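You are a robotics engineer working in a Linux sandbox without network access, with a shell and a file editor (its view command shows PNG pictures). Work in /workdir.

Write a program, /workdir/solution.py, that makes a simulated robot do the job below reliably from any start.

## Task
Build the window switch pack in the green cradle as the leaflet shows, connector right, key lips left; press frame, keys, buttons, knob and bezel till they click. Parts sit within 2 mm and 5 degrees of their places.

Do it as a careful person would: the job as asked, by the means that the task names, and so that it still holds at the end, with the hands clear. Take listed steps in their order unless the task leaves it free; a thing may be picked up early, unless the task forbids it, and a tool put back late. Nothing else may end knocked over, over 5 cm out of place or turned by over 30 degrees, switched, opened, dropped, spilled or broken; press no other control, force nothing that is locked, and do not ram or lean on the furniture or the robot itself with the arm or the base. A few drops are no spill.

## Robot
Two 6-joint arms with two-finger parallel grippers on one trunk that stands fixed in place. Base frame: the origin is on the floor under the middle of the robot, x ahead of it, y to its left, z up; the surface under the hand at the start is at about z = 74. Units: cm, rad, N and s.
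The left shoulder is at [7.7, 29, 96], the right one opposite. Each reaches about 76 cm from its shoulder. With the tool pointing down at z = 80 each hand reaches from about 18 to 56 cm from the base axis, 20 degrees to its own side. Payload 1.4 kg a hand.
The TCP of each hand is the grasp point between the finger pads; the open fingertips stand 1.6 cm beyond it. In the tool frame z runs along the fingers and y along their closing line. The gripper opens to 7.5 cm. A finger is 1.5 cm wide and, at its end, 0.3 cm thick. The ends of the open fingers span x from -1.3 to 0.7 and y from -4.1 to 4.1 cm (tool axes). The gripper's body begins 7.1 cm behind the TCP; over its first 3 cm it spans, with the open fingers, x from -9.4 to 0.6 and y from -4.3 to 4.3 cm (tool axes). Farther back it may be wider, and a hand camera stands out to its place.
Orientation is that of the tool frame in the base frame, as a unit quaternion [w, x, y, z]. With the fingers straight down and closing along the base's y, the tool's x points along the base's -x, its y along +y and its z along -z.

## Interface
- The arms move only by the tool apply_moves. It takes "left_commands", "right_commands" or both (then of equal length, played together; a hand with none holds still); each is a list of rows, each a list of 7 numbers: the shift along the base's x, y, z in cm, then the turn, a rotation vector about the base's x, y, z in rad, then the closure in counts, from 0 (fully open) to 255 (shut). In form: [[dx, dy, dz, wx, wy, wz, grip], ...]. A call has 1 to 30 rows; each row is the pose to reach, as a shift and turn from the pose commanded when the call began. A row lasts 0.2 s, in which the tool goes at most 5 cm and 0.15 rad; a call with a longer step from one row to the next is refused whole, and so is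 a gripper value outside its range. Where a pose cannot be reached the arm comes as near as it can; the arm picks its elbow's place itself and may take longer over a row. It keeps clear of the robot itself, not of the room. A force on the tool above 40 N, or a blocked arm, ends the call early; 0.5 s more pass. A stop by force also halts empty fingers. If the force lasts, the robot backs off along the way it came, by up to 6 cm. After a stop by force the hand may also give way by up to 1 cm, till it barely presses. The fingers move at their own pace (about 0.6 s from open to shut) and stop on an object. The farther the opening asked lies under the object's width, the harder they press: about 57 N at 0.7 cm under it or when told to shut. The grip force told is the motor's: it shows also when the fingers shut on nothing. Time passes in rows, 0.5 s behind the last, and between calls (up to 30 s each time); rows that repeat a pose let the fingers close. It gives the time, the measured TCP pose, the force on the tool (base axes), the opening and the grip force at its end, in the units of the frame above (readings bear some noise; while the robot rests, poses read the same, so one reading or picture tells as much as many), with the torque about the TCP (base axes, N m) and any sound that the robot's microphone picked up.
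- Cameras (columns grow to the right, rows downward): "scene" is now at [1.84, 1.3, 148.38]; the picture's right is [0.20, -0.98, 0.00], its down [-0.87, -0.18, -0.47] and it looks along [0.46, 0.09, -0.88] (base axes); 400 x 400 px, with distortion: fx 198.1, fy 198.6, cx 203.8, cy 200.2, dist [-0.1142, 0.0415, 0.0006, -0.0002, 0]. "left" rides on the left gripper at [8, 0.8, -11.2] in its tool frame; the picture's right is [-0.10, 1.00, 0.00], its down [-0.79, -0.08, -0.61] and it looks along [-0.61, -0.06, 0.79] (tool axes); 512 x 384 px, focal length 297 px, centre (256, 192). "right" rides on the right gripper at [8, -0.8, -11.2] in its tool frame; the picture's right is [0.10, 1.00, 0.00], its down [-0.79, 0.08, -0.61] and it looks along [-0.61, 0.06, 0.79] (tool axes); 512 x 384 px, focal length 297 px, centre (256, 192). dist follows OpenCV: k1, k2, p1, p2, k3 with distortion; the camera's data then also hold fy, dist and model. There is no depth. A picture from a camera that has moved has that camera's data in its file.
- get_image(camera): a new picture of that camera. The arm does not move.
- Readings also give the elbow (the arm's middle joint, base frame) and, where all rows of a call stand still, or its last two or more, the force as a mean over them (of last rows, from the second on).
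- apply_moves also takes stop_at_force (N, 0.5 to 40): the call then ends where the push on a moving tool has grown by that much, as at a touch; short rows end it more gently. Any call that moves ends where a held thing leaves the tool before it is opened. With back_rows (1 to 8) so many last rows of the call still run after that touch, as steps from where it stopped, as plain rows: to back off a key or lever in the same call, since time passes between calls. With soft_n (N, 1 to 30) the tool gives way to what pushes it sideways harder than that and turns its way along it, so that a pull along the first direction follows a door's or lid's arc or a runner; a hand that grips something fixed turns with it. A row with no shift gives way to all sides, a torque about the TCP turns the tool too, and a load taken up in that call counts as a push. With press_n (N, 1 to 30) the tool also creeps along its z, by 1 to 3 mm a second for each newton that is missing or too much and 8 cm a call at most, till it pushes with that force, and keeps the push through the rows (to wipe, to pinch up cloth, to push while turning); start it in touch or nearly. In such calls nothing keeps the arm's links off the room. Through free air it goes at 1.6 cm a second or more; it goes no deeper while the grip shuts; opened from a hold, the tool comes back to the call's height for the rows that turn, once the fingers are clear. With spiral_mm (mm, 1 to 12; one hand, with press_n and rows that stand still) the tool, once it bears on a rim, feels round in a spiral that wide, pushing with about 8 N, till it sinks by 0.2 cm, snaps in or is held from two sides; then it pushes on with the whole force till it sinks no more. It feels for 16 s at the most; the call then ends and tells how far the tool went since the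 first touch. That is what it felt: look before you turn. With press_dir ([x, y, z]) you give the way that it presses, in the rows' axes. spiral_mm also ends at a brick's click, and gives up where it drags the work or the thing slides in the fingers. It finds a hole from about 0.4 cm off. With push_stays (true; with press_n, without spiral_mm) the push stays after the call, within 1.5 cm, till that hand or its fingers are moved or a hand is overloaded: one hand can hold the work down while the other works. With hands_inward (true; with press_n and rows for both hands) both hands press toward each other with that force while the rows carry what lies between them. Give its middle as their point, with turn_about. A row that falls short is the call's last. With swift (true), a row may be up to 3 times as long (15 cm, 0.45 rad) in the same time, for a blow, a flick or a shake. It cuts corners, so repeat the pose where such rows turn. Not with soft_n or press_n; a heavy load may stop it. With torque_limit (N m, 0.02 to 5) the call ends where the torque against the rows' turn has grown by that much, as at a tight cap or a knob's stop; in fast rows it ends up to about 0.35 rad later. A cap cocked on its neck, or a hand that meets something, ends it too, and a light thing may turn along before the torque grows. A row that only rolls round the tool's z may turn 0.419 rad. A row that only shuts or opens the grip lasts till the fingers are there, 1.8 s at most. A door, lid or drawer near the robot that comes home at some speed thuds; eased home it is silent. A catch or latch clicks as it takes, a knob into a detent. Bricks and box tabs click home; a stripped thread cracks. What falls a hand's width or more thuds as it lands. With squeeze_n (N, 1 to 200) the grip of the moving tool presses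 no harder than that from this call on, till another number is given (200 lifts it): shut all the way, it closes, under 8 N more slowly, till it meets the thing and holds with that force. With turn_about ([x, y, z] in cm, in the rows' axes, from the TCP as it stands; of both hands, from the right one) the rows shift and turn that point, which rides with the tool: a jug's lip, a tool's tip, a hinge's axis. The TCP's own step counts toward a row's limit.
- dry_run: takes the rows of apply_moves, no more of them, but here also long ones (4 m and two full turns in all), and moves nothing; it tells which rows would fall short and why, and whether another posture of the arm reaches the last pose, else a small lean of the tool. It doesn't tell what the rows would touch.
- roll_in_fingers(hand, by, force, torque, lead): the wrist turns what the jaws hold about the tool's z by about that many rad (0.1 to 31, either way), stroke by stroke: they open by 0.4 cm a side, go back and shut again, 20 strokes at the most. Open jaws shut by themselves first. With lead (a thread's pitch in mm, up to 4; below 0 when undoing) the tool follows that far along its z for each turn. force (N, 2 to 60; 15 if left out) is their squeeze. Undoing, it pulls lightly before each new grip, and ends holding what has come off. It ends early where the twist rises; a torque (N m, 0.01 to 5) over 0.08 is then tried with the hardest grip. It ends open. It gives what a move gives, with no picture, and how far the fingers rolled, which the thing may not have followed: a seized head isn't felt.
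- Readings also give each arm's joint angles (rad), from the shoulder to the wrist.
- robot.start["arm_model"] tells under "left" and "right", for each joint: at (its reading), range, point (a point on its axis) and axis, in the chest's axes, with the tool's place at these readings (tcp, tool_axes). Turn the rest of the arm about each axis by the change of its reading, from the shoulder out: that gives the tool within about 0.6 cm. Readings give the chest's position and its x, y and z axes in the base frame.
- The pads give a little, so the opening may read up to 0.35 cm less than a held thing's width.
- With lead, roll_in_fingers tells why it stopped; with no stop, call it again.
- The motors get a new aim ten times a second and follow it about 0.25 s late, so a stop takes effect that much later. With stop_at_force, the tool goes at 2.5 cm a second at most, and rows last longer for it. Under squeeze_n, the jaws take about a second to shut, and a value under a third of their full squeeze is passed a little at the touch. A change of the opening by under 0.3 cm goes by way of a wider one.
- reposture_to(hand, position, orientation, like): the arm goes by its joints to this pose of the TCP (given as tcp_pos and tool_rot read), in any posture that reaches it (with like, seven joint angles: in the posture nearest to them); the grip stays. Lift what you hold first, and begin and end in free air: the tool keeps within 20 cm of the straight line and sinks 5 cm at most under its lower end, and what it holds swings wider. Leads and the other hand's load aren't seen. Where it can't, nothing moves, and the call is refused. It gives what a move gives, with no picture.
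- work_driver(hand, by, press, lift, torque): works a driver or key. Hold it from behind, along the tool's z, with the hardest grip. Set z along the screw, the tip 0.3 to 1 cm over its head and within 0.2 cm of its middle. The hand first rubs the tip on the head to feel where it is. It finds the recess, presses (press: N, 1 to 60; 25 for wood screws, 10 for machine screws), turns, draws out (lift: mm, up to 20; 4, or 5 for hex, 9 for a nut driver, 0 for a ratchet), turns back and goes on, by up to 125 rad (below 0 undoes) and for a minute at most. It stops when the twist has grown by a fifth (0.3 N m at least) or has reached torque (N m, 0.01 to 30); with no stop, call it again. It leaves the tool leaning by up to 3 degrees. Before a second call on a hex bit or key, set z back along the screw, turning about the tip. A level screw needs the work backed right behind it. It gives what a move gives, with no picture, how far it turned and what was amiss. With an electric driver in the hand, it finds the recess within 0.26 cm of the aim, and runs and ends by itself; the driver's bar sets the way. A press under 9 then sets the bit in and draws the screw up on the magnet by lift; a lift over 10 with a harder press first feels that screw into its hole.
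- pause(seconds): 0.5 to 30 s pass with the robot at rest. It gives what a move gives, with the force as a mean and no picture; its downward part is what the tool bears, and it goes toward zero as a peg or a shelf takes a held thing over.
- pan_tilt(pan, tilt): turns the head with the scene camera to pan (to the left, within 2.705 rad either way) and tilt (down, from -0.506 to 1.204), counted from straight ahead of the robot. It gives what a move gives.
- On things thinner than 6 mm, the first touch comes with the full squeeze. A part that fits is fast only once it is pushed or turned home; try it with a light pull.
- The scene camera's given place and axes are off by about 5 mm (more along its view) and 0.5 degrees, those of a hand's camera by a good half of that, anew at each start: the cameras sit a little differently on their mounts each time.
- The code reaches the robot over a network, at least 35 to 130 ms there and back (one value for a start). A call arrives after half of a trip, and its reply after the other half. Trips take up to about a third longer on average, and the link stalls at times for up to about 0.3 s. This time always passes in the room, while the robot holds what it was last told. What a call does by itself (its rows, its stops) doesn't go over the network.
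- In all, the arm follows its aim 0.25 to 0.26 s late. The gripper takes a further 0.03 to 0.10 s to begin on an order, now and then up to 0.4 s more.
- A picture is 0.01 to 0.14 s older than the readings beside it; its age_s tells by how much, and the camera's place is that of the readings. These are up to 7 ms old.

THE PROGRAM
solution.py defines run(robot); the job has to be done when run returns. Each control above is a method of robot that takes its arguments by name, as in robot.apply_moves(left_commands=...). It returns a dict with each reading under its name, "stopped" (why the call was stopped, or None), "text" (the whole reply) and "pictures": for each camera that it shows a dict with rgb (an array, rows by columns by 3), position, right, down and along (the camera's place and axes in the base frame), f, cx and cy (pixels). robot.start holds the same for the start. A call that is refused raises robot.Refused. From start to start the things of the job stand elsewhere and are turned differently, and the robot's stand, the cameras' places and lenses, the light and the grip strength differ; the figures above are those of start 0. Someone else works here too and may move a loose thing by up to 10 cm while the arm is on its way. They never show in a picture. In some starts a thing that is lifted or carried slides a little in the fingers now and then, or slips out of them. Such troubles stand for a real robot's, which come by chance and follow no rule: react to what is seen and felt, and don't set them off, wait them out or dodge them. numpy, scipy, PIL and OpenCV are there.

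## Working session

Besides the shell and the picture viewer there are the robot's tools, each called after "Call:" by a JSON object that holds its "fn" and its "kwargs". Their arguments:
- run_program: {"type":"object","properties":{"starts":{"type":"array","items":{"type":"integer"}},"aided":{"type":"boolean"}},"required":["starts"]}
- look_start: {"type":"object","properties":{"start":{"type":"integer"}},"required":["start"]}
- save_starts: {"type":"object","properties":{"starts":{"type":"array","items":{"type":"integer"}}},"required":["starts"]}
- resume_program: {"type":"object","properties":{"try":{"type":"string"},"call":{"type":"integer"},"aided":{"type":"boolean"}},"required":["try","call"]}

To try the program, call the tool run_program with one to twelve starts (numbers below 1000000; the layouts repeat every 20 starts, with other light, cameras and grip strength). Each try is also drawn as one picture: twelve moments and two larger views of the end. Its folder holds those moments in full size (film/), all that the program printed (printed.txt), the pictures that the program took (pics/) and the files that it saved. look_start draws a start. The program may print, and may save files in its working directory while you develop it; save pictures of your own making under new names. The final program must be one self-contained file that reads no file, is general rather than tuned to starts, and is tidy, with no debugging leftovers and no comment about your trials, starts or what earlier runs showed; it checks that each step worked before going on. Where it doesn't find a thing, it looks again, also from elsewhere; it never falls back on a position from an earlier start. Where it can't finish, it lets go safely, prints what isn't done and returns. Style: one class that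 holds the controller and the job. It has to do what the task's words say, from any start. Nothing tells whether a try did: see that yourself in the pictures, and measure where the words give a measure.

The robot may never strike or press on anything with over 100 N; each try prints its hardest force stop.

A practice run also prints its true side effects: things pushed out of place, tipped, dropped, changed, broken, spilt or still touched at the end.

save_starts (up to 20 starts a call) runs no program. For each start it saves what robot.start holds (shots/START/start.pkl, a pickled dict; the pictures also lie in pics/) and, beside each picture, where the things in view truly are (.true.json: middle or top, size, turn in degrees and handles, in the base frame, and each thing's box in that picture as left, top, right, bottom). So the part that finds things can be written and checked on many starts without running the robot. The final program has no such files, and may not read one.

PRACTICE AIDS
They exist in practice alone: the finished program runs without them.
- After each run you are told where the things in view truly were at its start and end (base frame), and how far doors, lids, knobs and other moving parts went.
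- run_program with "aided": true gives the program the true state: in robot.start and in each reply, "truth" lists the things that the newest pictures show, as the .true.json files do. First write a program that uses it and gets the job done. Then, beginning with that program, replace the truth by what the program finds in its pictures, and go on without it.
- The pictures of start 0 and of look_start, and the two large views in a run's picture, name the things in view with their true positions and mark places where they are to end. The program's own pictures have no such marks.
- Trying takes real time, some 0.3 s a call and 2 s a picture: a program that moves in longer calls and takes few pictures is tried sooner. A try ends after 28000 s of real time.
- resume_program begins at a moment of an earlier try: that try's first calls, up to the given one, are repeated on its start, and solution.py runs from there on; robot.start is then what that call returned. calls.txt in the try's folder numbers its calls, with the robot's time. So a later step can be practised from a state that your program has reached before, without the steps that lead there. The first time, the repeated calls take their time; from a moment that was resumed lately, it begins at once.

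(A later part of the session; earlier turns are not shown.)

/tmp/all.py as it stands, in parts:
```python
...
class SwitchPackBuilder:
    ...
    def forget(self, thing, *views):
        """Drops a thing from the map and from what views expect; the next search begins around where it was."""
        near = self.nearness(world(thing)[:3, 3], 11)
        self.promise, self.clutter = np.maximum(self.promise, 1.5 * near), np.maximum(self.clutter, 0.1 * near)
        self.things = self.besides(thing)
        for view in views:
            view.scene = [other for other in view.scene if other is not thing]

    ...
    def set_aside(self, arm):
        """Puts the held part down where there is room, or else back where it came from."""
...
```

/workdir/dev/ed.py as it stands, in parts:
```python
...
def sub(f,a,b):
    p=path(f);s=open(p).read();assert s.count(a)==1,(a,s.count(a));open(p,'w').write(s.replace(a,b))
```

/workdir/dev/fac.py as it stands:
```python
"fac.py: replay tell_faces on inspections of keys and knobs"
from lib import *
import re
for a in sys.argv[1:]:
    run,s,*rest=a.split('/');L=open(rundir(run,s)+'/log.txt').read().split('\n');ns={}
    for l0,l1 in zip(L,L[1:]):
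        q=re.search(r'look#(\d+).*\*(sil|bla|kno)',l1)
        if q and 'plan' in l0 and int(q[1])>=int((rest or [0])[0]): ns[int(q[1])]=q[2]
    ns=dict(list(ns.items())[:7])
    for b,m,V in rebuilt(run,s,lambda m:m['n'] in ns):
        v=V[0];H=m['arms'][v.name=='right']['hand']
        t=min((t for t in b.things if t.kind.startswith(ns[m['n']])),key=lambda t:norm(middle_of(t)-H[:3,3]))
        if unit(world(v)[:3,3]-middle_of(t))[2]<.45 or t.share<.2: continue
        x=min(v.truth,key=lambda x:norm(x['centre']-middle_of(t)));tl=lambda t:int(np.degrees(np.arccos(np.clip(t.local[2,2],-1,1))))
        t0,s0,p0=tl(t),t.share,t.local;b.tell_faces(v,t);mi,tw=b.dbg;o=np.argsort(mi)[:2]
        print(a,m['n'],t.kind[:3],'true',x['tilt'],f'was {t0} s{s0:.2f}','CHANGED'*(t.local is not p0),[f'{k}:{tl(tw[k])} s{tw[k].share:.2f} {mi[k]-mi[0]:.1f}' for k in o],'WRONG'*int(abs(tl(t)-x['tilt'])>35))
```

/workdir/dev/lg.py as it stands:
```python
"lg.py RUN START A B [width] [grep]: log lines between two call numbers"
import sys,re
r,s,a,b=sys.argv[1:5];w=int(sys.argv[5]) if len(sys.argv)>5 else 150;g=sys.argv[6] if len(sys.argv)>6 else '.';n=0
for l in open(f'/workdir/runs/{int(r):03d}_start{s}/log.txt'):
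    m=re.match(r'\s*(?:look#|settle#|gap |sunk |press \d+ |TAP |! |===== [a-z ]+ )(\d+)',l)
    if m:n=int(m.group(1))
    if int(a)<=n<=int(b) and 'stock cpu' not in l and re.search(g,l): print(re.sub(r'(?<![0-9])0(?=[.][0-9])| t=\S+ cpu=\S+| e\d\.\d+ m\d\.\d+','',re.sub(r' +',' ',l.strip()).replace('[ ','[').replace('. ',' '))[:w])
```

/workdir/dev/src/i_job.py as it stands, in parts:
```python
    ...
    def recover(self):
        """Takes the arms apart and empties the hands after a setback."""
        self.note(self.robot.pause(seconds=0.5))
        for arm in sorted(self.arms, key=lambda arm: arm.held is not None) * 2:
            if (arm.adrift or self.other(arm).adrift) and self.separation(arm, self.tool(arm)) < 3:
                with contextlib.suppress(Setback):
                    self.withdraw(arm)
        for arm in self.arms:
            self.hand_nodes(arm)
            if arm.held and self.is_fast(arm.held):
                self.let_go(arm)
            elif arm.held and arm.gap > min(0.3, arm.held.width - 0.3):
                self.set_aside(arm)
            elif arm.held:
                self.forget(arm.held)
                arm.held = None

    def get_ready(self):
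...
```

```bash
cd /workdir/dev; cat ed.py; time python3 fac.py 28/61/534 26/10/399 28/48/394 26/9/790; sed -n 60,211p src/b_shapes.py
```

```text
"tiny source editing helpers: put(file,text) replaces top-level defs / methods by name; sub(file,a,b)"
import re,glob
def path(f): return glob.glob(f'/workdir/dev/src/{f}*.py')[0] if len(f)==1 else f
def span(s,name,ind):
    m=re.search(rf'^{ind}def {name}\(',s,re.M)
    if not m: return None
    e=re.search(rf'\n\n+(?= {{0,{len(ind)}}}\S)',s[m.start():])
    return m.start(),(m.start()+e.start() if e else len(s.rstrip('\n')))
def put(f,text):
    p=path(f);s=open(p).read();text=text.strip('\n');ind=re.match(' *',text).group();last=None
    for d in re.split(rf'\n\n+(?={ind}def )',text):
        name=re.match(r' *def (\w+)',d).group(1);sp=span(s,name,ind);gap='\n\n' if ind else '\n\n\n'
        if sp: s=s[:sp[0]]+d+s[sp[1]:]
        elif last: e=span(s,last,ind)[1]; s=s[:e]+gap+d+s[e:]
        else: s=s.rstrip('\n')+gap+d+'\n'
        last=name
    open(p,'w').write(s)
def drop(f,*names):
    p=path(f);s=open(p).read()
    for n in names:
        a,b=span(s,n,'') or span(s,n,'    '); s=s[:a].rstrip('\n')+s[b:]
    open(p,'w').write(s)
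def sub(f,a,b):
    p=path(f);s=open(p).read();assert s.count(a)==1,(a,s.count(a));open(p,'w').write(s.replace(a,b))
28/61/534 541 bla true 161 was 179 s0.44  ['0:163 s0.59 0.0', '6:6 s0.53 0.9'] 
28/61/534 546 bla true 161 was 0 s0.33 CHANGED ['7:164 s0.67 -4.8', '6:168 s0.50 -2.0'] 
28/61/534 569 bla true 173 was 0 s0.60 CHANGED ['7:164 s0.74 -3.5', '1:4 s0.69 -2.3'] 
28/61/534 639 bla true 173 was 0 s0.66 CHANGED ['7:169 s0.77 -1.9', '1:4 s0.59 -1.8'] 
28/61/534 831 bla true 173 was 0 s0.56 CHANGED ['7:173 s0.75 -2.4', '1:5 s0.60 -2.2'] 
28/61/534 833 bla true 173 was 0 s0.64  ['0:2 s0.64 0.0', '1:2 s0.71 0.2'] WRONG
28/61/534 993 bla true 173 was 0 s0.64  ['1:4 s0.77 -0.1', '0:4 s0.68 0.0'] WRONG
26/10/399 409 bla true 12 was 65 s0.21 CHANGED ['2:16 s0.30 -1.2', '6:111 s0.30 -1.2'] 
26/10/399 416 bla true 5 was 119 s0.55  ['0:117 s0.48 0.0', '7:59 s0.48 0.0'] WRONG
26/10/399 433 bla true 6 was 119 s0.36 CHANGED ['3:38 s0.47 -1.0', '0:119 s0.31 0.0'] 
26/10/399 450 bla true 173 was 89 s0.58 CHANGED ['7:90 s0.59 -0.9', '1:92 s0.58 -0.1'] WRONG
26/10/399 470 bla true 0 was 0 s0.97  ['0:0 s0.97 0.0', '7:177 s0.90 4.2'] 
28/48/394 424 sil true 0 was 0 s0.75  ['0:2 s0.75 0.0', '7:173 s0.57 3.2'] 
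28/48/394 440 sil true 0 was 0 s0.88  ['0:1 s0.88 0.0', '7:173 s0.49 4.5'] 
28/48/394 462 sil true 0 was 0 s0.82  ['0:1 s0.82 0.0', '1:8 s0.67 4.1'] 
28/48/394 495 sil true 90 was 89 s0.82  ['0:88 s0.84 0.0', '1:88 s0.51 3.5'] 
28/48/394 529 sil true 0 was 0 s0.83  ['0:2 s0.84 0.0', '1:7 s0.65 3.1'] 
26/9/790 798 kno true 90 was 88 s0.40 CHANGED ['3:87 s0.63 -0.9', '1:87 s0.63 -0.9'] 
26/9/790 810 kno true 90 was 89 s0.51  ['3:93 s0.70 -0.4', '1:93 s0.70 -0.4'] 
26/9/790 826 kno true 90 was 89 s0.86  ['5:88 s1.00 -0.3', '7:88 s1.00 -0.3'] 
26/9/790 842 kno true 90 was 89 s0.68  ['6:89 s0.85 -0.2', '4:89 s0.85 -0.2'] 
26/9/790 857 kno true 90 was 89 s0.71  ['1:95 s0.77 -0.1', '3:95 s0.77 -0.1'] 
26/9/790 872 kno true 90 was 89 s0.76  ['3:94 s0.74 -0.2', '1:94 s0.74 -0.2'] 


def pad_shape():
    beige = (215, 207, 187)
    solids = [slab(7.11, 2.21, 0, 0.22, beige)] + [disc(x, y, 0.23, -0.005, 0.225, (40, 40, 40), 8) for x, y in PINS]
    for (sx, sy), x in itertools.product(CORNERS, (KEY_COLUMN, BUTTON_COLUMN)):
        solids.append(disc(sx * x, sy * ROW, 0.435, 0.22, 0.45, beige))
    return shape_of(solids)


def frame_shape():
    white = (225, 222, 210)
    solids = [slab(7.4, 2.51, 0, 0.3, white)] + [disc(x, y, 0.22, -0.005, 0.305, (50, 50, 50), 8) for x, y in PINS]
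    for sx, sy in CORNERS:
        post, socket = (sx * BUTTON_COLUMN, sy * ROW), (sx * KEY_COLUMN, sy * ROW)
        solids += [slab(0.55, 0.55, 0.3, 0.7, white, *post), slab(0.31, 0.31, 0.7, 1.3, white, *post),
                   slab(0.85, 0.85, 0.3, 0.62, white, *socket), slab(0.67, 0.67, 0.62, 1.09, white, *socket),
                   slab(0.525, 0.525, 1.09, 1.095, (70, 70, 65), *socket)]
    return shape_of(solids)


def bezel_shape(on_mat):
    grey = (95, 95, 98)
    solids = [slab(0.61, 2.2, 1.25, 1.49, grey)] + [slab(7.5, 2.66, 0, 0.01, np.multiply(MAT, 0.4), probed=False)] * on_mat
    for s in BOTH:
        solids += [block(s * 3.59, s * 4.98, -2.2, 2.2, 1.25, 1.49, grey),
                   block(s * 6.61, s * 7.79, -2.2, 2.2, 1.25, 1.49, grey),
                   block(-7.79, 7.79, s * 2.2, s * 2.86, 1.25, 1.49, grey),
                   block(-7.79, 7.79, s * 2.66, s * 2.86, 0, 1.25, grey),
                   block(s * 7.5, s * 7.79, -2.66, 2.66, 0, 1.25, grey)]
    solids += [block(sx * 4.98, sx * 6.61, sy * 2.04, sy * 2.2, 1.25, 1.49, grey) for sx, sy in CORNERS]
    return shape_of(solids)


def pusher_shape():
    rings = [[(sx * half, sy * half, z) for sx, sy in ((1, 1), (-1, 1), (-1, -1), (1, -1))]
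             for half, z in ((0.29, 0), (0.395, 0.24), (0.395, 1.84), (0.29, 2))]
    return shape_of([solid(a, b, (235, 135, 65)) for a, b in zip(rings, rings[1:])], 0.35)


def key_shape(cap, mark):
    def section(x, low, top):
        return [(x, s * y, z) for s in BOTH for y, z in ((0.925, low), (0.925, top - 0.15), (0.84, top))[::s]]

    sections = [section(-1.38, 1.53, 1.77), section(-0.27, 1.43, 1.76), section(1.04, 1.38, 1.56)]
    arrow = prism([(-0.74, 0), (-0.24, -0.33), (-0.24, 0.33)], 1.765, 1.78, mark)
    hollow = slab(0.9, 0.75, -0.005, 0, (12, 12, 12))
    return shape_of([slab(1.1, 0.93, 0, 1.45, (40, 45, 50)), arrow, hollow]
                    + [solid(a, b, cap) for a, b in zip(sections, sections[1:])], 0.35)


def button_shape(colour):
    seam = slab(0.695, 0.695, 0.8, 0.86, np.multiply(colour, 0.8), probed=False)
    socket = slab(0.38, 0.38, -0.005, 0, np.multiply(colour, 0.6), probed=False)
    return shape_of([slab(0.69, 0.69, 0, 1.47, colour), seam, socket], 0.35)


def knob_shape():
    black = (35, 42, 48)
    return shape_of([disc(0, 0, 0.735, 0, 1.95, black, 14), disc(0, 0, 0.56, 2.04, 2.06, (165, 165, 165), 12)], 0.35)


def finger_shape(side):
    def ring(up, inner, outer):
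        back = -FINGER_HALF - 0.85 * (up - FINGER_SECTIONS[0, 0])
        return [(x, side * y, FINGER_END - up) for x, y in ((FINGER_HALF, inner), (FINGER_HALF, outer), (back, outer), (back, inner))]

    rings = [ring(*section) for section in FINGER_SECTIONS]
    return shape_of([solid(a, b, (60, 62, 62), k < 2) for k, (a, b) in enumerate(zip(rings, rings[1:]))])


FINGER_END, FINGER_HALF = 1.62, 0.65
FINGERTIP = np.array([0, 0, FINGER_END - 0.4])
FINGER_SECTIONS = np.array([(0.22, -0.01, 0.268), (2.85, 0.065, 0.753), (6.68, 0.314, 2.33), (8.92, 0.32, 2.33)])
FINGERS = [finger_shape(side) for side in BOTH]
FINGER_SKIN = np.array([(x, y, FINGER_END - up) for up in (0, 0.4, 0.8, 1.3, 2, 2.8, 4, 5.5)
                        for x in np.linspace(FINGER_HALF, -FINGER_HALF - 0.8 * up, int(3.6 + min(up, 3) * 1.4))
                        for y in (0, np.interp(up, FINGER_SECTIONS[:, 0], FINGER_SECTIONS[:, 2]))])
FINGER_SPHERES = [(-0.3, 0.6, 0.9), (-1.4, -1.8, 1.8), (-2.6, -4.4, 2.6)]
KNUCKLES = np.array([(x, y * half, z) for x, half, z in ((-9.4, 4.3, -7.1), (9.5, 2, -10)) for y in np.linspace(-1, 1, 5)])
HAND_SPHERES = np.array([(x, y, z, 3.25) for x, z in ((-7.3, -8.3), (-2, -8.65)) for y in (-3.4, 3.4)]
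                        + [(-4.4, 0, -13, 4), (-4.4, 0, -17, 4.5), (3.5, 0, -12.5, 1.6), (8.3, 0, -11.6, 1.9)])
PALM = shape_of([block(-9.4, 0.6, -4.3, 4.3, -9.6, -6.2, (60, 62, 62), False),
                 disc(-4.4, 0, 3, -20, -9.6, (60, 62, 62), 8, False)])
SHAPES = {
    "cradle": cradle_shape(), "rack": rack_shape(), "rails": rails_shape(), "rest": rest_shape(),
    "housing": housing_shape(), "board": board_shape(), "pad": pad_shape(), "frame": frame_shape(),
    "bezel": bezel_shape(True), "lifted bezel": bezel_shape(False), "pusher": pusher_shape(), "knob": knob_shape(),
    "silver key": key_shape((185, 188, 185), (25, 25, 25)), "black key": key_shape((45, 43, 42), (195, 195, 190)),
    "red button": button_shape((185, 50, 45)), "green button": button_shape((55, 145, 75)),
    "blue button": button_shape((55, 85, 175)),
    "stand": shape_of([slab(6.2, 6.2, 0, 0.25, (110, 110, 110), probed=False)]),
    "leaflet": shape_of([block(-22.5, 22.5, 0, 12, -1, 30, (205, 200, 188), False)]),
    "chest": shape_of([block(-12, 16.5, -42, 42, 79, 85.3, (60, 60, 60), False)]),
}

STANDS = ["rack", "rails", "rest"]
LONG = ["housing", "board", "pad", "frame", "bezel"]

# The leaflet's steps: the part, the part that guides it, its place, how far over that place it first meets something,
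# and whether it clicks.
STEPS = [Record(kind=kind, base=base, seat=pose((x, y, z)), entry=entry, clicks=clicks) for kind, base, x, y, z, entry, clicks in [
    ("housing", "cradle", 0, 0, 0.8, 0.6, False),
    ("board", "housing", 0, 0, 1.38, 1.2, False),
    ("pad", "housing", 0, 0, 1.52, 1.05, False),
    ("frame", "housing", 0, 0, 1.96, 0.6, True),
    *[("pusher", "frame", sx * KEY_COLUMN, sy * ROW, 1.93, 1.1, False) for sx in (-1, 1) for sy in BOTH],
    *[("silver key", "frame", -KEY_COLUMN, sy * ROW, 2.58, 0.55, True) for sy in BOTH],
    *[("black key", "frame", KEY_COLUMN, sy * ROW, 2.58, 0.55, True) for sy in BOTH],
    ("red button", "frame", -BUTTON_COLUMN, -ROW, 2.67, 0.65, True),
    ("knob", "frame", -BUTTON_COLUMN, ROW, 2.67, 0.65, True),
    ("green button", "frame", BUTTON_COLUMN, -ROW, 2.67, 0.65, True),
    ("blue button", "frame", BUTTON_COLUMN, ROW, 2.67, 0.65, True),
    ("bezel", "frame", 0, 0, 2.0, 1.5, True),
]]

# Where a part is taken from above: x or (x, y), the directions (degrees from x) that the hand may face, the width between the
# fingers, the height of the top there, and how deep the fingertips go below it. With the first of these it is built in.
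ALONG, ACROSS_IT, ALL_ROUND = (0, 180), (90, 270), (0, 90, 180, 270)
HANDLES = {
    "housing": [((-2.5, 2.5), ALONG, 5.0, 1.15, [0.9]), ((-5.8, 5.8), ALONG, 5.0, 1.15, [0.95]),
                ((-7.32,), ACROSS_IT, 0.16, 1.15, [0.55]), ((8.05,), ACROSS_IT, 1.62, 1.15, [0.58])],
    "board": [((0,), ALONG, 4.4, 0.16, [0.6, 0.4, 0.16]), ((-6.6, -5.8, -3, 3, 5.8, 6.6), ALONG, 4.4, 0.16, [0.65, 0.16])],
    "pad": [((0,), ALONG, 4.42, 0.22, [0.7, 0.45, 0.22]), ((-6.6, -5.8, -3, 3, 5.8, 6.6), ALONG, 4.42, 0.22, [0.7, 0.22])],
    "frame": [((0,), ALONG, 5.0, 0.3, [0.65, 0.3]), ((-4, 4), ALONG, 5.0, 0.3, [0.7, 0.3])],
    "bezel": [((0,), ALONG, 5.72, 1.49, [1.05]), ((-6, -3, 3, 6), ALONG, 5.72, 1.49, [1.2]),
              (list(itertools.product((-4.28, 0, 4.28), (-1.2, 0, 1.2))), ACROSS_IT, 1.3, 1.49, [0.7])],
    "pusher": [((0,), ALL_ROUND, 0.8, 2.0, [0.95])],
    "key": [((0,), ALONG, 1.88, 1.76, [1.05]), ((-0.5, 0.5), ALONG, 1.88, 1.76, [1.05])],
    "button": [((0,), ALL_ROUND, 1.4, 1.47, [1.0])],
    "knob": [((0,), range(0, 360, 15), 1.48, 2.05, [1.15])],
}

# Where a finger may press on a part.
PRESS_SPOTS = {
    "housing": [(x, -0.3, 0.58) for x in (0, -5.5, 5.5)], "board": [(x, 1.0, 0.16) for x in (0, -2.6, 2.6)],
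    "pad": [(0, 1.0, 0.22), (-4, -0.3, 0.22), (4, -0.3, 0.22)], "frame": [(x, 0, 0.3) for x in (0, -4.1, 4.1)],
    "bezel": [(x, 0, 1.49) for x in (0, -4.3, 4.2)], "pusher": [(0, 0, 2.0)], "key": [(0, 0, 1.74)],
    "button": [(0, 0, 1.47)], "knob": [(0, 0, 2.05)],
}

# The faces that a part may lie on, as turns from upright, each with the angle (degrees) after which it looks the same.
ON_SIDE, ON_END, ON_TOP = rotation((np.pi / 2, 0, 0)), rotation((0, np.pi / 2, 0)), rotation((np.pi, 0, 0))
ROCKING = (0.08, 0.08)  # by how much a part that lies on a sloping face may be raised and may lean
LIES = {
    "pusher": [(np.eye(3), 90), (ON_END, 180)],
    "knob": [(np.eye(3), 15), (ON_END, 360), (ON_TOP, 15)],
    "button": [(np.eye(3), 90), (ON_END, 360), (ON_TOP, 90)],
    "key": [(turn, 360) for turn in (np.eye(3), ON_SIDE, ON_SIDE.T, ON_END, ON_END.T, ON_TOP)],
    **dict.fromkeys(["board", "pad", "frame"], [(np.eye(3), 180), (ON_TOP, 180)]),
    **dict.fromkeys(["housing", "bezel"], [(np.eye(3), 180), (ON_TOP, 180), (ON_SIDE, 360)]),
}
real	0m5.222s
user	0m5.054s
sys	0m0.097s
```

```bash
cd /workdir/dev; python3 - <<'E'
from ed import *
sub('i','''            elif arm.held and arm.gap > min(0.3, arm.held.width - 0.3):
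                self.set_aside(arm)
''','''            elif arm.held and arm.gap > min(0.3, arm.held.width - 0.3):
                thing = arm.held
                self.set_aside(arm)
                if self.setbacks > 1:
                    self.forget(thing)
''')
E
grep -n "dbg\|\.miss\b\|\.found\b\|found=" src/*.py tap.py e13.py lib.py; cat tap.py; cat chk.py
```

```text
src/c_vis.py:184:    result.found = found
src/c_vis.py:189:            probe.miss = miss
src/g_see.py:307:        self.dbg = found
src/g_see.py:352:        self.dbg = (misfits, twins)
lib.py:14:        for a,d,m,w in zip(px,p.along,p.miss,p.score):


# ======== DEV HARNESS
import pickle, time, traceback, re, os
LOG=open('log.txt','w')
np.set_printoptions(precision=2,suppress=True,linewidth=220)
def L(*a): print(*a,file=LOG,flush=True)
USUAL=re.compile(r"(left|right)_(tcp_pos|tool_rot|ft_force|mean force|torque|finger_gap|grip_force|joint angles|elbow)|stopped|text|time|chest|head pan|pictures|taken|truth|(left|right) joints allow")
class Tap:
    def __init__(s,robot):
        s.r=robot; s.start=robot.start; s.Refused=robot.Refused; s.n=0; s.f=open('calls.pkl','wb'); pickle.dump(('start',{},dict(robot.start)),s.f); s.t=0; s.odd=[]
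    def mark(s,tag,**kw): pickle.dump(('mark',dict(kw,tag=tag),None),s.f); s.f.flush()
    def __getattr__(s,name):
        def call(**kw):
            s.n+=1
            out=getattr(s.r,name)(**kw); o=dict(out)
            o['pictures']={c:{**p,'rgb':None} for c,p in (out.get('pictures') or {}).items()}; o['n']=s.n
            pickle.dump((name,kw,o),s.f); s.f.flush(); s.t=out.get('time',s.t)
            if out.get('truth'): s.truth=out['truth']
            odd={k:v for k,v in out.items() if not USUAL.match(k)}
            if out.get('stopped'): odd['stopped']=out['stopped']
            if odd and not (name=='dry_run' and not any('short' in k for k in odd)): L('   !',s.n,name,str(odd)[:300]); s.odd.append(odd)
            return out
        return call
NAMES={'dark grey housing':'housing','green circuit board':'board','silicone key pad':'pad','white guide frame':'frame','grey trim bezel':'bezel','orange pusher':'pusher','silver window key':'silver key','black window key':'black key','red push button':'red button','green push button':'green button','blue push button':'blue button','black mirror knob':'knob'}
def mm(a,b): return (offset(a,b)*[10,10,10,57.3,57.3,57.3]).round(1)
def desc(t): return f"{t.kind}@{t.local[:3,3].round(1)}{np.degrees(heading(t.local)):.0f}/{np.degrees(np.arccos(np.clip(t.local[2,2],-1,1))):.0f} s{t.share:.2f}x{t.count:.0f}"
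class Dev(SwitchPackBuilder):
    def snapshot(s,tag,views):
        s.robot.mark(tag,n=s.robot.n,cams=[world(v) for v in views],bench=s.bench.local,mat=s.mat,leaflet=s.room[1].local,things=[dict(kind=t.kind,pose=world(t),share=t.share,count=t.count,sigma=t.sigma,held=t.parent is not s.bench,built=t.step is not None) for t in s.things],
            arms=[dict(hand=a.hand.local,mount=a.mount.local,gap=a.gap if a.held else a.opening,zero=a.zero,joints=a.joints,lead=a.lead,opening=a.opening) for a in s.arms])
    def look(s,arms,focus=()):
        t=time.process_time(); v=super().look(arms,focus); s.snapshot('look',v)
        L(f' look#{s.robot.n} t={s.robot.t} cpu={time.process_time()-t:.1f}',*[f'{a.name[0]}{mm(np.eye(4),a.trim)}' for a in arms],' '.join(f"{'*'*among(t,focus)}{t.kind[:3]}{t.share:.2f}" for t in s.things if t.count and (among(t,focus) or t.share<.6)),*[f'held{mm(a.held.prior,a.held.local)}' for a in arms if a.held]); return v
    def plan(s,t,st):
        p=super().plan(t,st); L('plan',desc(t),p and (p.arm.name,round(-np.degrees(np.arcsin((world(t)@p.grip)[2,0]))),round(float(p.cost),1),p.rest is not None)); return p
    def settle(s,arm,target,point,m,tries=8):
        n=s.robot.n;e=lambda:((moved(s.tool(arm),point)-moved(target,point))*10).round(1);a=e();r=super().settle(arm,target,point,m,tries);L(f'   settle#{n}',a,*([s.robot.n-n,e()] if s.robot.n>n else []),round(r,1));return r
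    def rel(s,arm,step): return mm(s.seat(step),s.tool(arm)@arm.held.local)
    def take_stock(s,view,*a):
        t=time.process_time(); old=list(s.things); super().take_stock(view,*a); s.snapshot('stock',[view])
        for x in old:
            if not among(x,s.things): L('   - lost',desc(x))
        for x in s.things:
            if not among(x,old): L('   + new',desc(x),f"e{getattr(x,'error',0):.2f} m{getattr(x,'merit',0):.2f}")
        if time.process_time()-t>.2: L(f'   stock cpu={time.process_time()-t:.1f}')
"static check: undefined names, unknown self attributes, harness signatures"
import ast,builtins,sys,symtable
src=open(sys.argv[1] if len(sys.argv)>1 else '/workdir/solution.py').read();tree=ast.parse(src)
top=symtable.symtable(src,'s','exec');known={s.get_name() for s in top.get_symbols() if s.is_assigned() or s.is_imported() or s.is_namespace()}|set(dir(builtins));used=set()
def walk(t):
    for s in t.get_symbols():
        if s.is_global() and s.is_referenced():
            used.add(s.get_name())
            if s.get_name() not in known: print('undefined',s.get_name(),'in',t.get_name())
    for c in t.get_children(): walk(c)
walk(top)
cls={c.name:c for c in tree.body if isinstance(c,ast.ClassDef)};M={f.name:f for f in cls['SwitchPackBuilder'].body if isinstance(f,ast.FunctionDef)}
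stored={n.attr for n in ast.walk(tree) if isinstance(n,ast.Attribute) and isinstance(n.ctx,ast.Store)};called=set()
F={f.name:f for f in tree.body if isinstance(f,ast.FunctionDef)}
def arity(f,c,k):
    if any(isinstance(a,ast.Starred) for a in c.args) or f.args.vararg: return
    n=len(c.args)+k;hi=len(f.args.args);lo=hi-len(f.args.defaults)
    if n>hi or n+len(c.keywords)<lo or (not f.args.kwarg and any(x.arg and x.arg not in [a.arg for a in f.args.args] for x in c.keywords)): print('arity',f.name,c.lineno)
for n in ast.walk(tree):
    if isinstance(n,ast.Attribute) and isinstance(n.value,ast.Name) and n.value.id=='self':
        called.add(n.attr)
        if n.attr not in M and n.attr not in stored: print('unknown attr',n.attr,n.lineno)
    if isinstance(n,ast.Call) and isinstance(n.func,ast.Attribute) and getattr(n.func.value,'id','')=='self' and n.func.attr in M: arity(M[n.func.attr],n,1)
    if isinstance(n,ast.Call) and isinstance(n.func,ast.Name) and n.func.id in F: arity(F[n.func.id],n,0)
for c in cls.values():
    for f in c.body:
        if c.name.startswith('Dev') and isinstance(f,ast.FunctionDef):
            if f.name in M and not f.args.vararg and len(f.args.args)!=len(M[f.name].args.args): print('harness',f.name)
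names={n.id for n in ast.walk(tree) if isinstance(n,ast.Name) and isinstance(n.ctx,ast.Load)}
print('unused:',sorted((known-set(dir(builtins)))-names),sorted(set(M)-called))
```

```bash
cd /workdir/dev; cat l.sh; W=210 sh l.sh 028 71 0 2000 'PRINT\|=====' | head -40; W=210 sh l.sh 028 62 0 2000 'PRINT\|=====\|pop\|TAP' | head -40
```

```text
python3 lg.py $1 $2 $3 $4 300 "${5:-.}" | grep -v -E "so far.: [^,]*(, the hardest at [0-9]+ N.)?}$" | sed -E 's/array\(//g; s/[][(),]/ /g; s/  +/ /g; s/ button//g; s/PRINT Trying again: the/!/' | cut -c1-${W:-110}
```

```bash
cd /workdir/dev; cat lg.py; grep -n "PRINT\|=====" ../runs/028_start71/log.txt | cut -c1-120 | tr '\n' '|'; echo; grep -n "PRINT\|=====\|pop\|TAP" ../runs/028_start62/log.txt | cut -c1-150 | head -30
```

```text
"lg.py RUN START A B [width] [grep]: log lines between two call numbers"
import sys,re
r,s,a,b=sys.argv[1:5];w=int(sys.argv[5]) if len(sys.argv)>5 else 150;g=sys.argv[6] if len(sys.argv)>6 else '.';n=0
for l in open(f'/workdir/runs/{int(r):03d}_start{s}/log.txt'):
    m=re.match(r'\s*(?:look#|settle#|gap |sunk |press \d+ |TAP |! |===== [a-z ]+ )(\d+)',l)
    if m:n=int(m.group(1))
    if int(a)<=n<=int(b) and 'stock cpu' not in l and re.search(g,l): print(re.sub(r'(?<![0-9])0(?=[.][0-9])| t=\S+ cpu=\S+| e\d\.\d+ m\d\.\d+','',re.sub(r' +',' ',l.strip()).replace('[ ','[').replace('. ',' '))[:w])
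40:===== housing 24 70.7|59:===== board 57 127.5|83:===== pad 92 184.4|101:===== frame 115 228.6|133:===== pusher 175 335.9|157:===== pusher 205 388.5|174:===== pusher 233 441.7|231:PRINT Trying again: the pusher does not go in.|238:===== pusher 337 593.4|268:===== silver key 382 696.4|288:===== silver key 412 750.2|320:===== black key 457 837.3|345:===== black key 494 895.4|358:PRINT Trying again: the left arm stopped short: out of reach.|379:===== red button 554 1000.9|398:===== knob 580 1052.1|414:===== green button 607 1102.7|433:===== blue button 640 1158.5|524:PRINT Trying again: the blue button does not go in.|567:===== bezel 844 1500.3|610:PRINT The switch pack is built.|
36:===== housing 25 86.6
57:===== board 51 137.1
74:===== pad 75 184.3
97:===== frame 103 233.1
122:===== pusher 145 314.9
144:===== pusher 175 362.7
163:===== pusher 202 414.3
181:===== pusher 227 459.7
202:===== silver key 264 518.0
218:===== silver key 289 569.5
248:===== black key 336 649.7
269:===== black key 371 704.2
287:   ! 398 apply_moves {'heard': 'pop'}
290:TAP 401 [52.79 16.63 78.34] 10
296:TAP 411 [52.91 16.63 78.32] 20
302:TAP 420 [54.47 18.35 78.41] 12
307:===== red button 426 800.1
327:===== knob 456 856.1
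346:===== green button 486 910.0
367:===== blue button 519 969.1
384:===== bezel 545 1022.5
424:PRINT The switch pack is built.
```

```bash
cd /workdir/dev; W=170 sh l.sh 028 62 371 426; echo; W=170 sh l.sh 028 71 233 337 | grep -v settle
```

```text
===== black key 371 704.2
plan black key@ 22.2 -6.4 -0 16/1 s.00x0 'left' 45 1.8 False 
look#374 l -.3 .2 -.7 -0 .2 -0 *bla.96
settle#375 -.5 -0 -1.8 .2
settle#376 -3.4 1.4 -6.4 .9
gap 377 1.78 1.88 2.1 0 4.1 0 -.6 0 
look#378 l .1 .1 -.1 -0 0 -0 *bla.97 held -3.3 .2 2.5 -.2 -2.1 -.2 
look#383 l -.2 .8 -.1 -.2 -.1 -0 r -0 .6 -0 -.1 .1 -0 *cra.94 *fra.75 *bla.96 held -.3 -0 1.2 .1 .7 .3 
settle#384 1.1 -.8 .9 2 .9 0 1.3 .9
look#388 l .4 -.2 .4 -.1 0 0 r -.1 .8 -.1 -0 .1 -0 *cra.94 *fra.72 *bla.69 held .1 -0 .2 0 -.3 0 
settle#388 -.4 -.6 1.1 2.0
settle#388 -.4 -.6 1.1 2 .2 .3 .1 .8
look#392 l .4 .1 .2 -.2 0 .1 r -.2 .8 -.1 -0 0 -0 *cra.93 *fra.71 *bla.83 held -1.8 0 .8 -.2 -2.9 -.2 
settle#392 .1 -.1 .7 .7
sunk 393 -.5 .1 3 -.1 -1.7 .2 
press 1 395 -.2 1.1 .8 
! 396 apply_moves {'heard': 'snap'}
press 5 397 .1 1.6 -1.2 
! 398 apply_moves {'heard': 'pop'}
look#401 l .6 -.3 1 -.2 -0 .1 r -0 .9 0 -.1 .1 -.1 *cra.93 *bla.76
seat -.5 .1 .2 1 -.1 .2 .76 54.0 16.5 77.5 -45.0 0 76.6 78.5 
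TAP 401 52.79 16.63 78.34 10
look#404 l 0 -0 -.3 0 -.1 0 
settle#405 -.3 1.5 -1.2 1 -.5 .5 -.6 .5
press 10 408 -2 .3 1.8 
look#411 l 1 -.9 .8 0 -.1 .2 r 0 -0 0 0 0 -0. *cra.91 *bla.93
seat .8 .7 0 -.7 .4 -1 .93 54.0 16.5 77.5 -45.0 0 76.6 78.5 
TAP 411 52.91 16.63 78.32 20
look#413 l .2 -.2 -.4 0 -.1 0 
settle#414 1.8 1.1 1.3 1 -.4 .6 1.8 .5
press 20 417 -1.8 0 1.5 
look#420 l .7 .3 .7 -0 -0 -0 r 0 0 0 0 0 -0. *cra.90 *bla.93
seat 1 .7 0 -1.1 .6 -.3 .93 54.0 16.5 77.5 -45.0 0 76.6 78.5 
TAP 420 54.47 18.35 78.41 12
look#422 l -.2 -0 -.4 -.1 -.1 0 
settle#423 .4 -.4 .5 .4
! 424 apply_moves {'heard': 'snap'}
press 12 425 -1.8 -1.7 1.5 
===== red 426 800.1
plan red@ 1.8 6 -0 117/1 s.00x0 'left' 25 1.7 False 

look#233 l .1 -.9 -.2 .2 .1 .1 r .1 -.1 -.5 0 -.1 -0 *cra.95 *pus.87
seat -.3 -.1 .6 -.4 -.8 .3 .87 47.5 8.8 77.0 135.0 0 76.0 78.0 
===== pusher 233 441.7
plan pusher@ 15.3 -6.6 -0 55/1 s1.00x38 'left' 51 2.3 False 
look#236 l -1 .6 .6 .3 0 -.1 *pus.88
gap 241 .7 .8 3.5 0 8.5 0 -1 0 
look#242 l -.4 -0 .6 -0 .1 0 sil.51 *pus.90 held 1.5 0 1.2 0 1.6 0 
look#247 l -.9 -.1 -.2 -.1 0 0 r -1.3 1.2 0 -0 .2 .1 *cra.96 *pus.93 *fra.85 held 2.3 -.1 1 -.1 1.7 0 
look#251 l 0 -.1 .1 -.1 .1 0 r -1.1 1.1 0 -0 .1 .1 *cra.96 *pus.84 *fra.82 held -0 0 .1 -0 0 0 
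look#255 l -.4 -.6 .3 -.1 .1 .1 r -1.1 1.2 .1 -.1 0 0 *cra.96 *pus.83 *fra.81 held 0 0 .1 -0 0 0 
look#260 l -.4 -.8 .2 -.1 .1 .1 r -1.2 1.1 .1 -.1 0 0 *cra.95 *pus.85 *fra.82 held 0 0 .1 -0 .1 -0 
look#264 l -.2 -.5 .5 -.1 .1 .1 r -1.1 1.1 .2 -.1 0 0 *cra.96 *pus.85 *fra.81 held 0 0 .1 -0 0 0 
sunk 265 -.4 -.3 9.7 -.2 .4 -.3 
press 1 267 .7 0 9.8 
press 5 269 1 -.2 9.7 
look#272 l -.8 -.2 0 -.1 .1 .1 r -1.3 1 .1 -0 .1 0 *cra.97 *pus.98 *fra.82 held -.1 -.1 -0 .1 .9 0 
look#277 l 0 -.1 .2 -.1 .2 0 r -1.2 .9 .3 -.1 0 0 *cra.96 *pus.86 *fra.82 held .1 0 .1 -0 -0 -0 
sunk 278 -.9 -1.3 9.2 -.7 .5 -.2 
press 1 280 -.5 -1.3 9.3 
press 5 282 -1 -.9 8.8 
look#285 l -.6 -.7 -.1 -.1 .1 .2 r -1.6 1.4 .2 -.1 .1 0 *cra.97 *pus.93 *fra.83 held .2 0 -0 -.1 -.4 0 
look#291 l -.4 -.2 .3 -.2 .1 .1 r -1.5 1.4 .3 -.1 0 0 *cra.96 *pus.78 *fra.83 held -.1 -0 .1 -0 -0 -0 
look#295 l -.4 .1 .2 -.2 .1 0 r -1.5 1.4 .3 -.1 0 0 *cra.96 *pus.84 *fra.83 held -.1 -0 .1 -0 -0 -0 
look#299 l -.4 -.1 .3 -.2 .1 .1 r -1.3 1.3 .6 -.1 0 0 *cra.96 *pus.84 *fra.81 held -.1 0 .2 -0 -0 0 
look#303 l -.4 -0 .2 -.2 .1 .1 r -1.3 1.3 .5 -.1 0 0 *cra.96 *pus.85 *fra.83 held -.1 0 .2 -0 -0 0 
sunk 304 -1.3 -.8 9 -.5 .4 -.5 
press 1 306 -.8 -.5 9.3 
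press 5 308 -1 -.5 8.9 
look#311 l -.4 -.2 -.1 -.2 .1 .1 r -1.4 1.3 .7 -.1 0 0 *cra.96 *pus.99 *fra.85 held -.2 0 0 -.1 .4 0 
look#316 l -.6 -0 .2 -.1 .1 .1 r -1.5 1.2 .9 -.1 0 -0 *cra.95 *pus.90 *fra.86 held -0 0 .1 -0 -.1 -0 
look#320 l -.7 -.6 .2 -.1 .1 .2 r -1.4 1.2 .9 -.1 -0 -0 *cra.96 *pus.91 *fra.85 held -0 -0 .1 0 -0 -0 
sunk 321 -1.5 -.4 9.1 -.7 .6 -.2 
press 1 323 -.5 -.7 9.4 
press 5 325 -1 -1.1 9.1 
! pusher does not go in.
look#330 l -1.1 -.1 -.1 -.1 -0 .1 held -0 -0 .1 0 -0 -0 
look#335 l -.5 -.3 -.2 -.1 .1 .1 
+ new pusher@ 10.9 -21.7 -0 127/0 s.94x30
look#337 l -.4 -.3 -.3 -.1 .1 .1 r -0 0 -0 -0 -0 0. *cra.97 *pus.93
seat .3 .3 .2 -.1 .7 .2 .93 52.2 7.5 77.0 45.0 0 76.0 78.0 
===== pusher 337 593.4
plan pusher@ 10.9 -21.7 -0 127/0 s.00x0 'right' 15 2.3 True 
```

```bash
cd /workdir/dev; cat show.py | head -30; W=150 sh l.sh 028 71 325 337; S=330 python3 show.py 028 71 264:pusher:3+ 277:pusher:3+ 330:pusher:3+ 335:xx
```

```text
"show.py run start call[:kind[:zoom]] ... : crops of the pictures of those looks, around the named (or held) thing; suffix + overlays edges"
from lib import *
C=calls(rundir(sys.argv[1],sys.argv[2]),False);ims=[];S=int(os.environ.get('S',380))
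for a in sys.argv[3:]:
    ov=a.endswith('+');a=a.rstrip('+').split(':');i=[i for i,c in enumerate(C) if c[0]=='mark' and c[1]['tag']=='look' and c[1]['n']>=int(a[0])][0];m=C[i][1]
    th=[t for t in m['things'] if (t['kind'].startswith(a[1]) if len(a)>1 and a[1] else t['held'] and not t['built'])];th=min(th,key=lambda t:norm(t['pose'][:3,3]-m['bench'][:3,3])-99*t['held']) if th else None
    for c,cam in zip(C[i-len(m['cams']):i],m['cams']):
        p=list(c[2]['pictures'].values())[0];im=cv2.imread(p['file']);v=Record(focal=p['f'],centre=np.array([255.5,191.5]))
        if th:
            sh=SHAPES[th['kind']];px,d=project(v,moved(th['pose'],(sh.low+sh.high)/2),cam);r=(float(a[2]) if len(a)>2 else norm(sh.high-sh.low)*.5+.8)*297/d
        else: px,r=np.array([256,192.]),256
        if th and (d<0 or not(0<px[0]<512 and 0<px[1]<384)): continue
        k=S/2/r;M=np.array([[-k,0,S/2+k*px[0]],[0,-k,S/2+k*px[1]]]);o=u8(cv2.warpAffine(im,M,(S,S),flags=cv2.INTER_CUBIC).astype(float),float(os.environ.get('G',.75)))
        if ov:
            v.local=cam;v.parent=None;v.usable=np.ones((384,512),np.float32);sc=[node(t['pose'],shape=SHAPES[t['kind']]) for t in m['things']]
            for t in sc:
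                q=probes(v,t,sc)
                for x,dd in zip(q.pixel,q.along) if q else []: cv2.line(o,*[tuple(((M@np.r_[x+s*dd*.22,1])*16).astype(int)) for s in(1,-1)],(0,0,255),1,cv2.LINE_AA,4)
        cv2.putText(o,str(m['n']),(3,15),0,.5,(0,255,255));ims.append(o)
w=min(len(ims),1560//S);ims+=[0*ims[0]]*(-len(ims)%w);cv2.imwrite('/tmp/m.png',np.vstack([np.hstack(ims[i:i+w]) for i in range(0,len(ims),w)]))
press 5 325 -1 -1.1 9.1 
! pusher does not go in.
look#330 l -1.1 -.1 -.1 -.1 -0 .1 held -0 -0 .1 0 -0 -0 
look#335 l -.5 -.3 -.2 -.1 .1 .1 
+ new pusher@ 10.9 -21.7 -0 127/0 s.94x30
look#337 l -.4 -.3 -.3 -.1 .1 .1 r -0 0 -0 -0 -0 0. *cra.97 *pus.93
seat .3 .3 .2 -.1 .7 .2 .93 52.2 7.5 77.0 45.0 0 76.0 78.0 
===== pusher 337 593.4
plan pusher@ 10.9 -21.7 -0 127/0 s.00x0 'right' 15 2.3 True 
```

View /tmp/m.png

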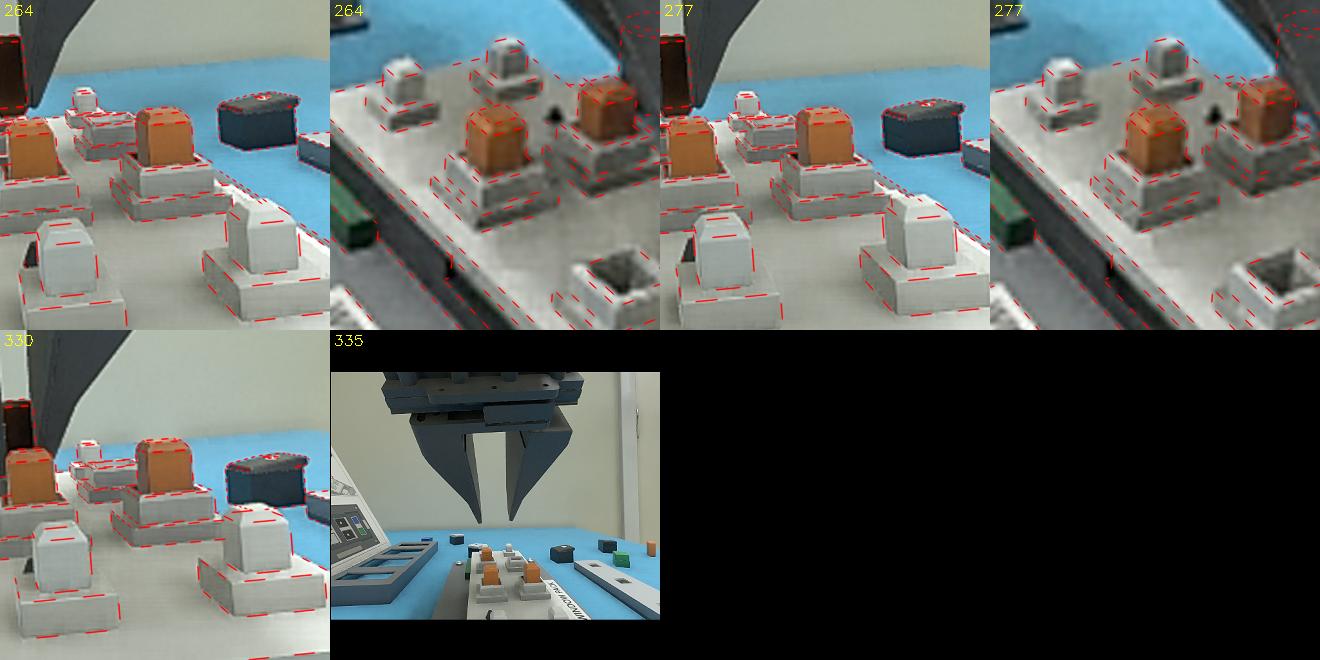

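```bash
cd /workdir/dev; cat fo.py; python3 fo.py 028 71 left 237 241 | cut -c1-200; python3 fo.py 028 71 left 264 270 | cut -c1-200; W=200 sh l.sh 028 71 0 24 'new' | cut -c1-60 | tr '\n' '|'; W=170 sh l.sh 028 71 640 844 'plan|gap|sunk|press|PRINT|seat|!'
```

```text
"fo.py RUN START arm A B: forces, tcp"
from lib import *
run,s,arm,a,b=sys.argv[1:6]
for c in calls(rundir(run,s),False)[1:]:
    if c[0] in('apply_moves','reposture_to','pause') and int(a)<=c[2]['n']<=int(b):
        r=c[2];rows=c[1].get(arm+'_commands')
        print(r['n'],c[0][:5],rows and (len(rows),np.round(rows[-1][:3],1).tolist()),r[arm+'_tcp_pos'],np.round(r[arm+'_ft_force']).tolist(),r[arm+'_joint angles'][1:4:2],r[arm+'_finger_gap'],(r['stopped'] or '')[:18])
237 apply (5, [-0.0, -0.3, -0.6]) [54.96, -7.91, 78.25] [-6.0, 7.0, 1.0] [1.26, 0.785] 2.57 
238 apply (5, [0.5, -0.5, -0.8]) [55.39, -8.39, 77.8] [-3.0, 4.0, 2.0] [1.279, 0.778] 2.57 
239 apply (3, [-0.2, 0.1, 1.2]) [55.12, -8.13, 77.63] [-2.0, 3.0, -0.0] [1.278, 0.778] 2.57 
240 apply (7, [-0.6, 0.7, -2.4]) [54.62, -7.67, 76.22] [-5.0, 7.0, 2.0] [1.293, 0.791] 2.57 
241 apply (5, [0.1, 0.0, 0.6]) [54.63, -7.65, 76.25] [-3.0, 4.0, 0.0] [1.293, 0.791] 0.7 
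265 apply (7, [-0.5, 0.2, -1.7]) [51.3, 8.2, 78.61] [-1.0, 0.0, 3.0] [0.686, 1.974] 0.68 
266 apply (9, [-0.7, 0.7, -1.9]) [51.39, 8.3, 78.43] [-5.0, 3.0, 9.0] [0.691, 1.997] 0.68 
267 apply (2, [1.2, -0.5, 2.9]) [51.42, 8.27, 78.58] [-2.0, 1.0, 4.0] [0.688, 1.997] 0.68 
268 apply (10, [-3.1, 1.3, -5.0]) [51.27, 8.15, 78.32] [-9.0, 5.0, 14.0] [0.695, 1.979] 0.68 
269 apply (2, [3.0, -1.5, 4.9]) [51.4, 8.13, 78.59] [-4.0, 3.0, 4.0] [0.691, 1.976] 0.68 
270 apply (5, [0.7, -0.4, 3.6]) [51.4, 8.14, 80.33] [-0.0, 0.0, -2.0] [0.641, 1.969] 0.68 
+ new bezel@ 10.3 11.4 -.7 178/3 s.91x214|+ new red@ -3.3 7.2 0 109/0 s1.00x26|+ new silver key@ 13.6 1.9 -0 -30/0 s1.00x83|+ new pusher@ -12 5.6 -0 126/0 s.96x36|+ new blue@ 20.9 10.6 0 76/0 s1.00x32|+ new silver key@ 22.4 5.8 0 30/0 s.99x67|+ new knob@ -7.8 6.4 0 42/0 s.99x45|+ new housing@ -19.8 10.7 -.1 3/1 s.90x161|+ new rack@ 0 -10.2 -0 180/0 s.99x124|+ new pusher@ -8 -5.7 0 113/0 s.95x35|+ new green@ 7.9 -14.8 0 65/0 s.99x32|+ new pusher@ 15.2 -6.6 0 54/0 s.97x42|+ new black key@ 10.5 -8.7 0 96/0 s.90x54|+ new board@ -20.7 -.5 1.3 2/0 s.77x231|+ new rest@ -21.5 10.7 0 -178/0 s.73x60|plan blue@ 20.7 10.5 -0 78/0 s.00x0 'left' -30 inf False 
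press 3 647 -61.3 -51.3 -5.2 
plan blue@ 16 7.3 0 132/0 s.73x32 'left' 50 31.2 True 
press 3 656 -57 -11.5 -5.1 
plan blue@ 13.1 5.5 0 58/0 s.94x32 'left' 50 2.2 False 
gap 665 1.32 1.4 .2 0 -1 0 -.1 0 
sunk 690 -.9 -.1 6 -.5 .8 .4 
press 1 692 5 2.1 6.7 
press 5 694 5.4 1.6 6.7 
sunk 719 .1 0 6.2 .1 .7 .1 
press 1 721 5 .6 6.9 
press 5 723 5.6 .2 6.9 
sunk 743 -1.7 -.7 6.1 -.6 .5 .1 
press 1 745 2.8 1.3 6.7 
press 5 747 4.3 1.6 6.6 
sunk 771 .4 0 6.5 -.3 1.2 -0 
press 1 773 5.5 0 7.1 
press 5 775 6.5 .5 7.1 
! blue does not go in.
plan blue@ 3.1 -14.8 0 -15/0 s.82x26 'left' 35 1.2 False 
plan blue@ 3.8 -15 .7 -105/90 s.79x26 'left' 50 4.1 True 
gap 794 1.32 1.3899999999999997 -0 -.7 .9 -.1 0 0 
plan blue@ -7.2 -14.9 -.1 180/0 s.46x16 'left' 10 2.6 True 
gap 809 1.32 1.4 0 .2 .5 0 -0 0 
plan blue@ -11.1 -16.9 0 -0/0 s.79x28 'left' 30 1.2 False 
gap 825 1.3 1.4 .5 0 -.6 0 -.1 0 
sunk 836 -.9 -1 4.3 -.2 .4 -.1 
press 1 838 .5 -1.4 1.3 
press 5 840 .7 -1.6 .8 
! 841 apply_moves {'heard': 'snap'}
press 10 842 -.5 -1.1 -1.1 
```

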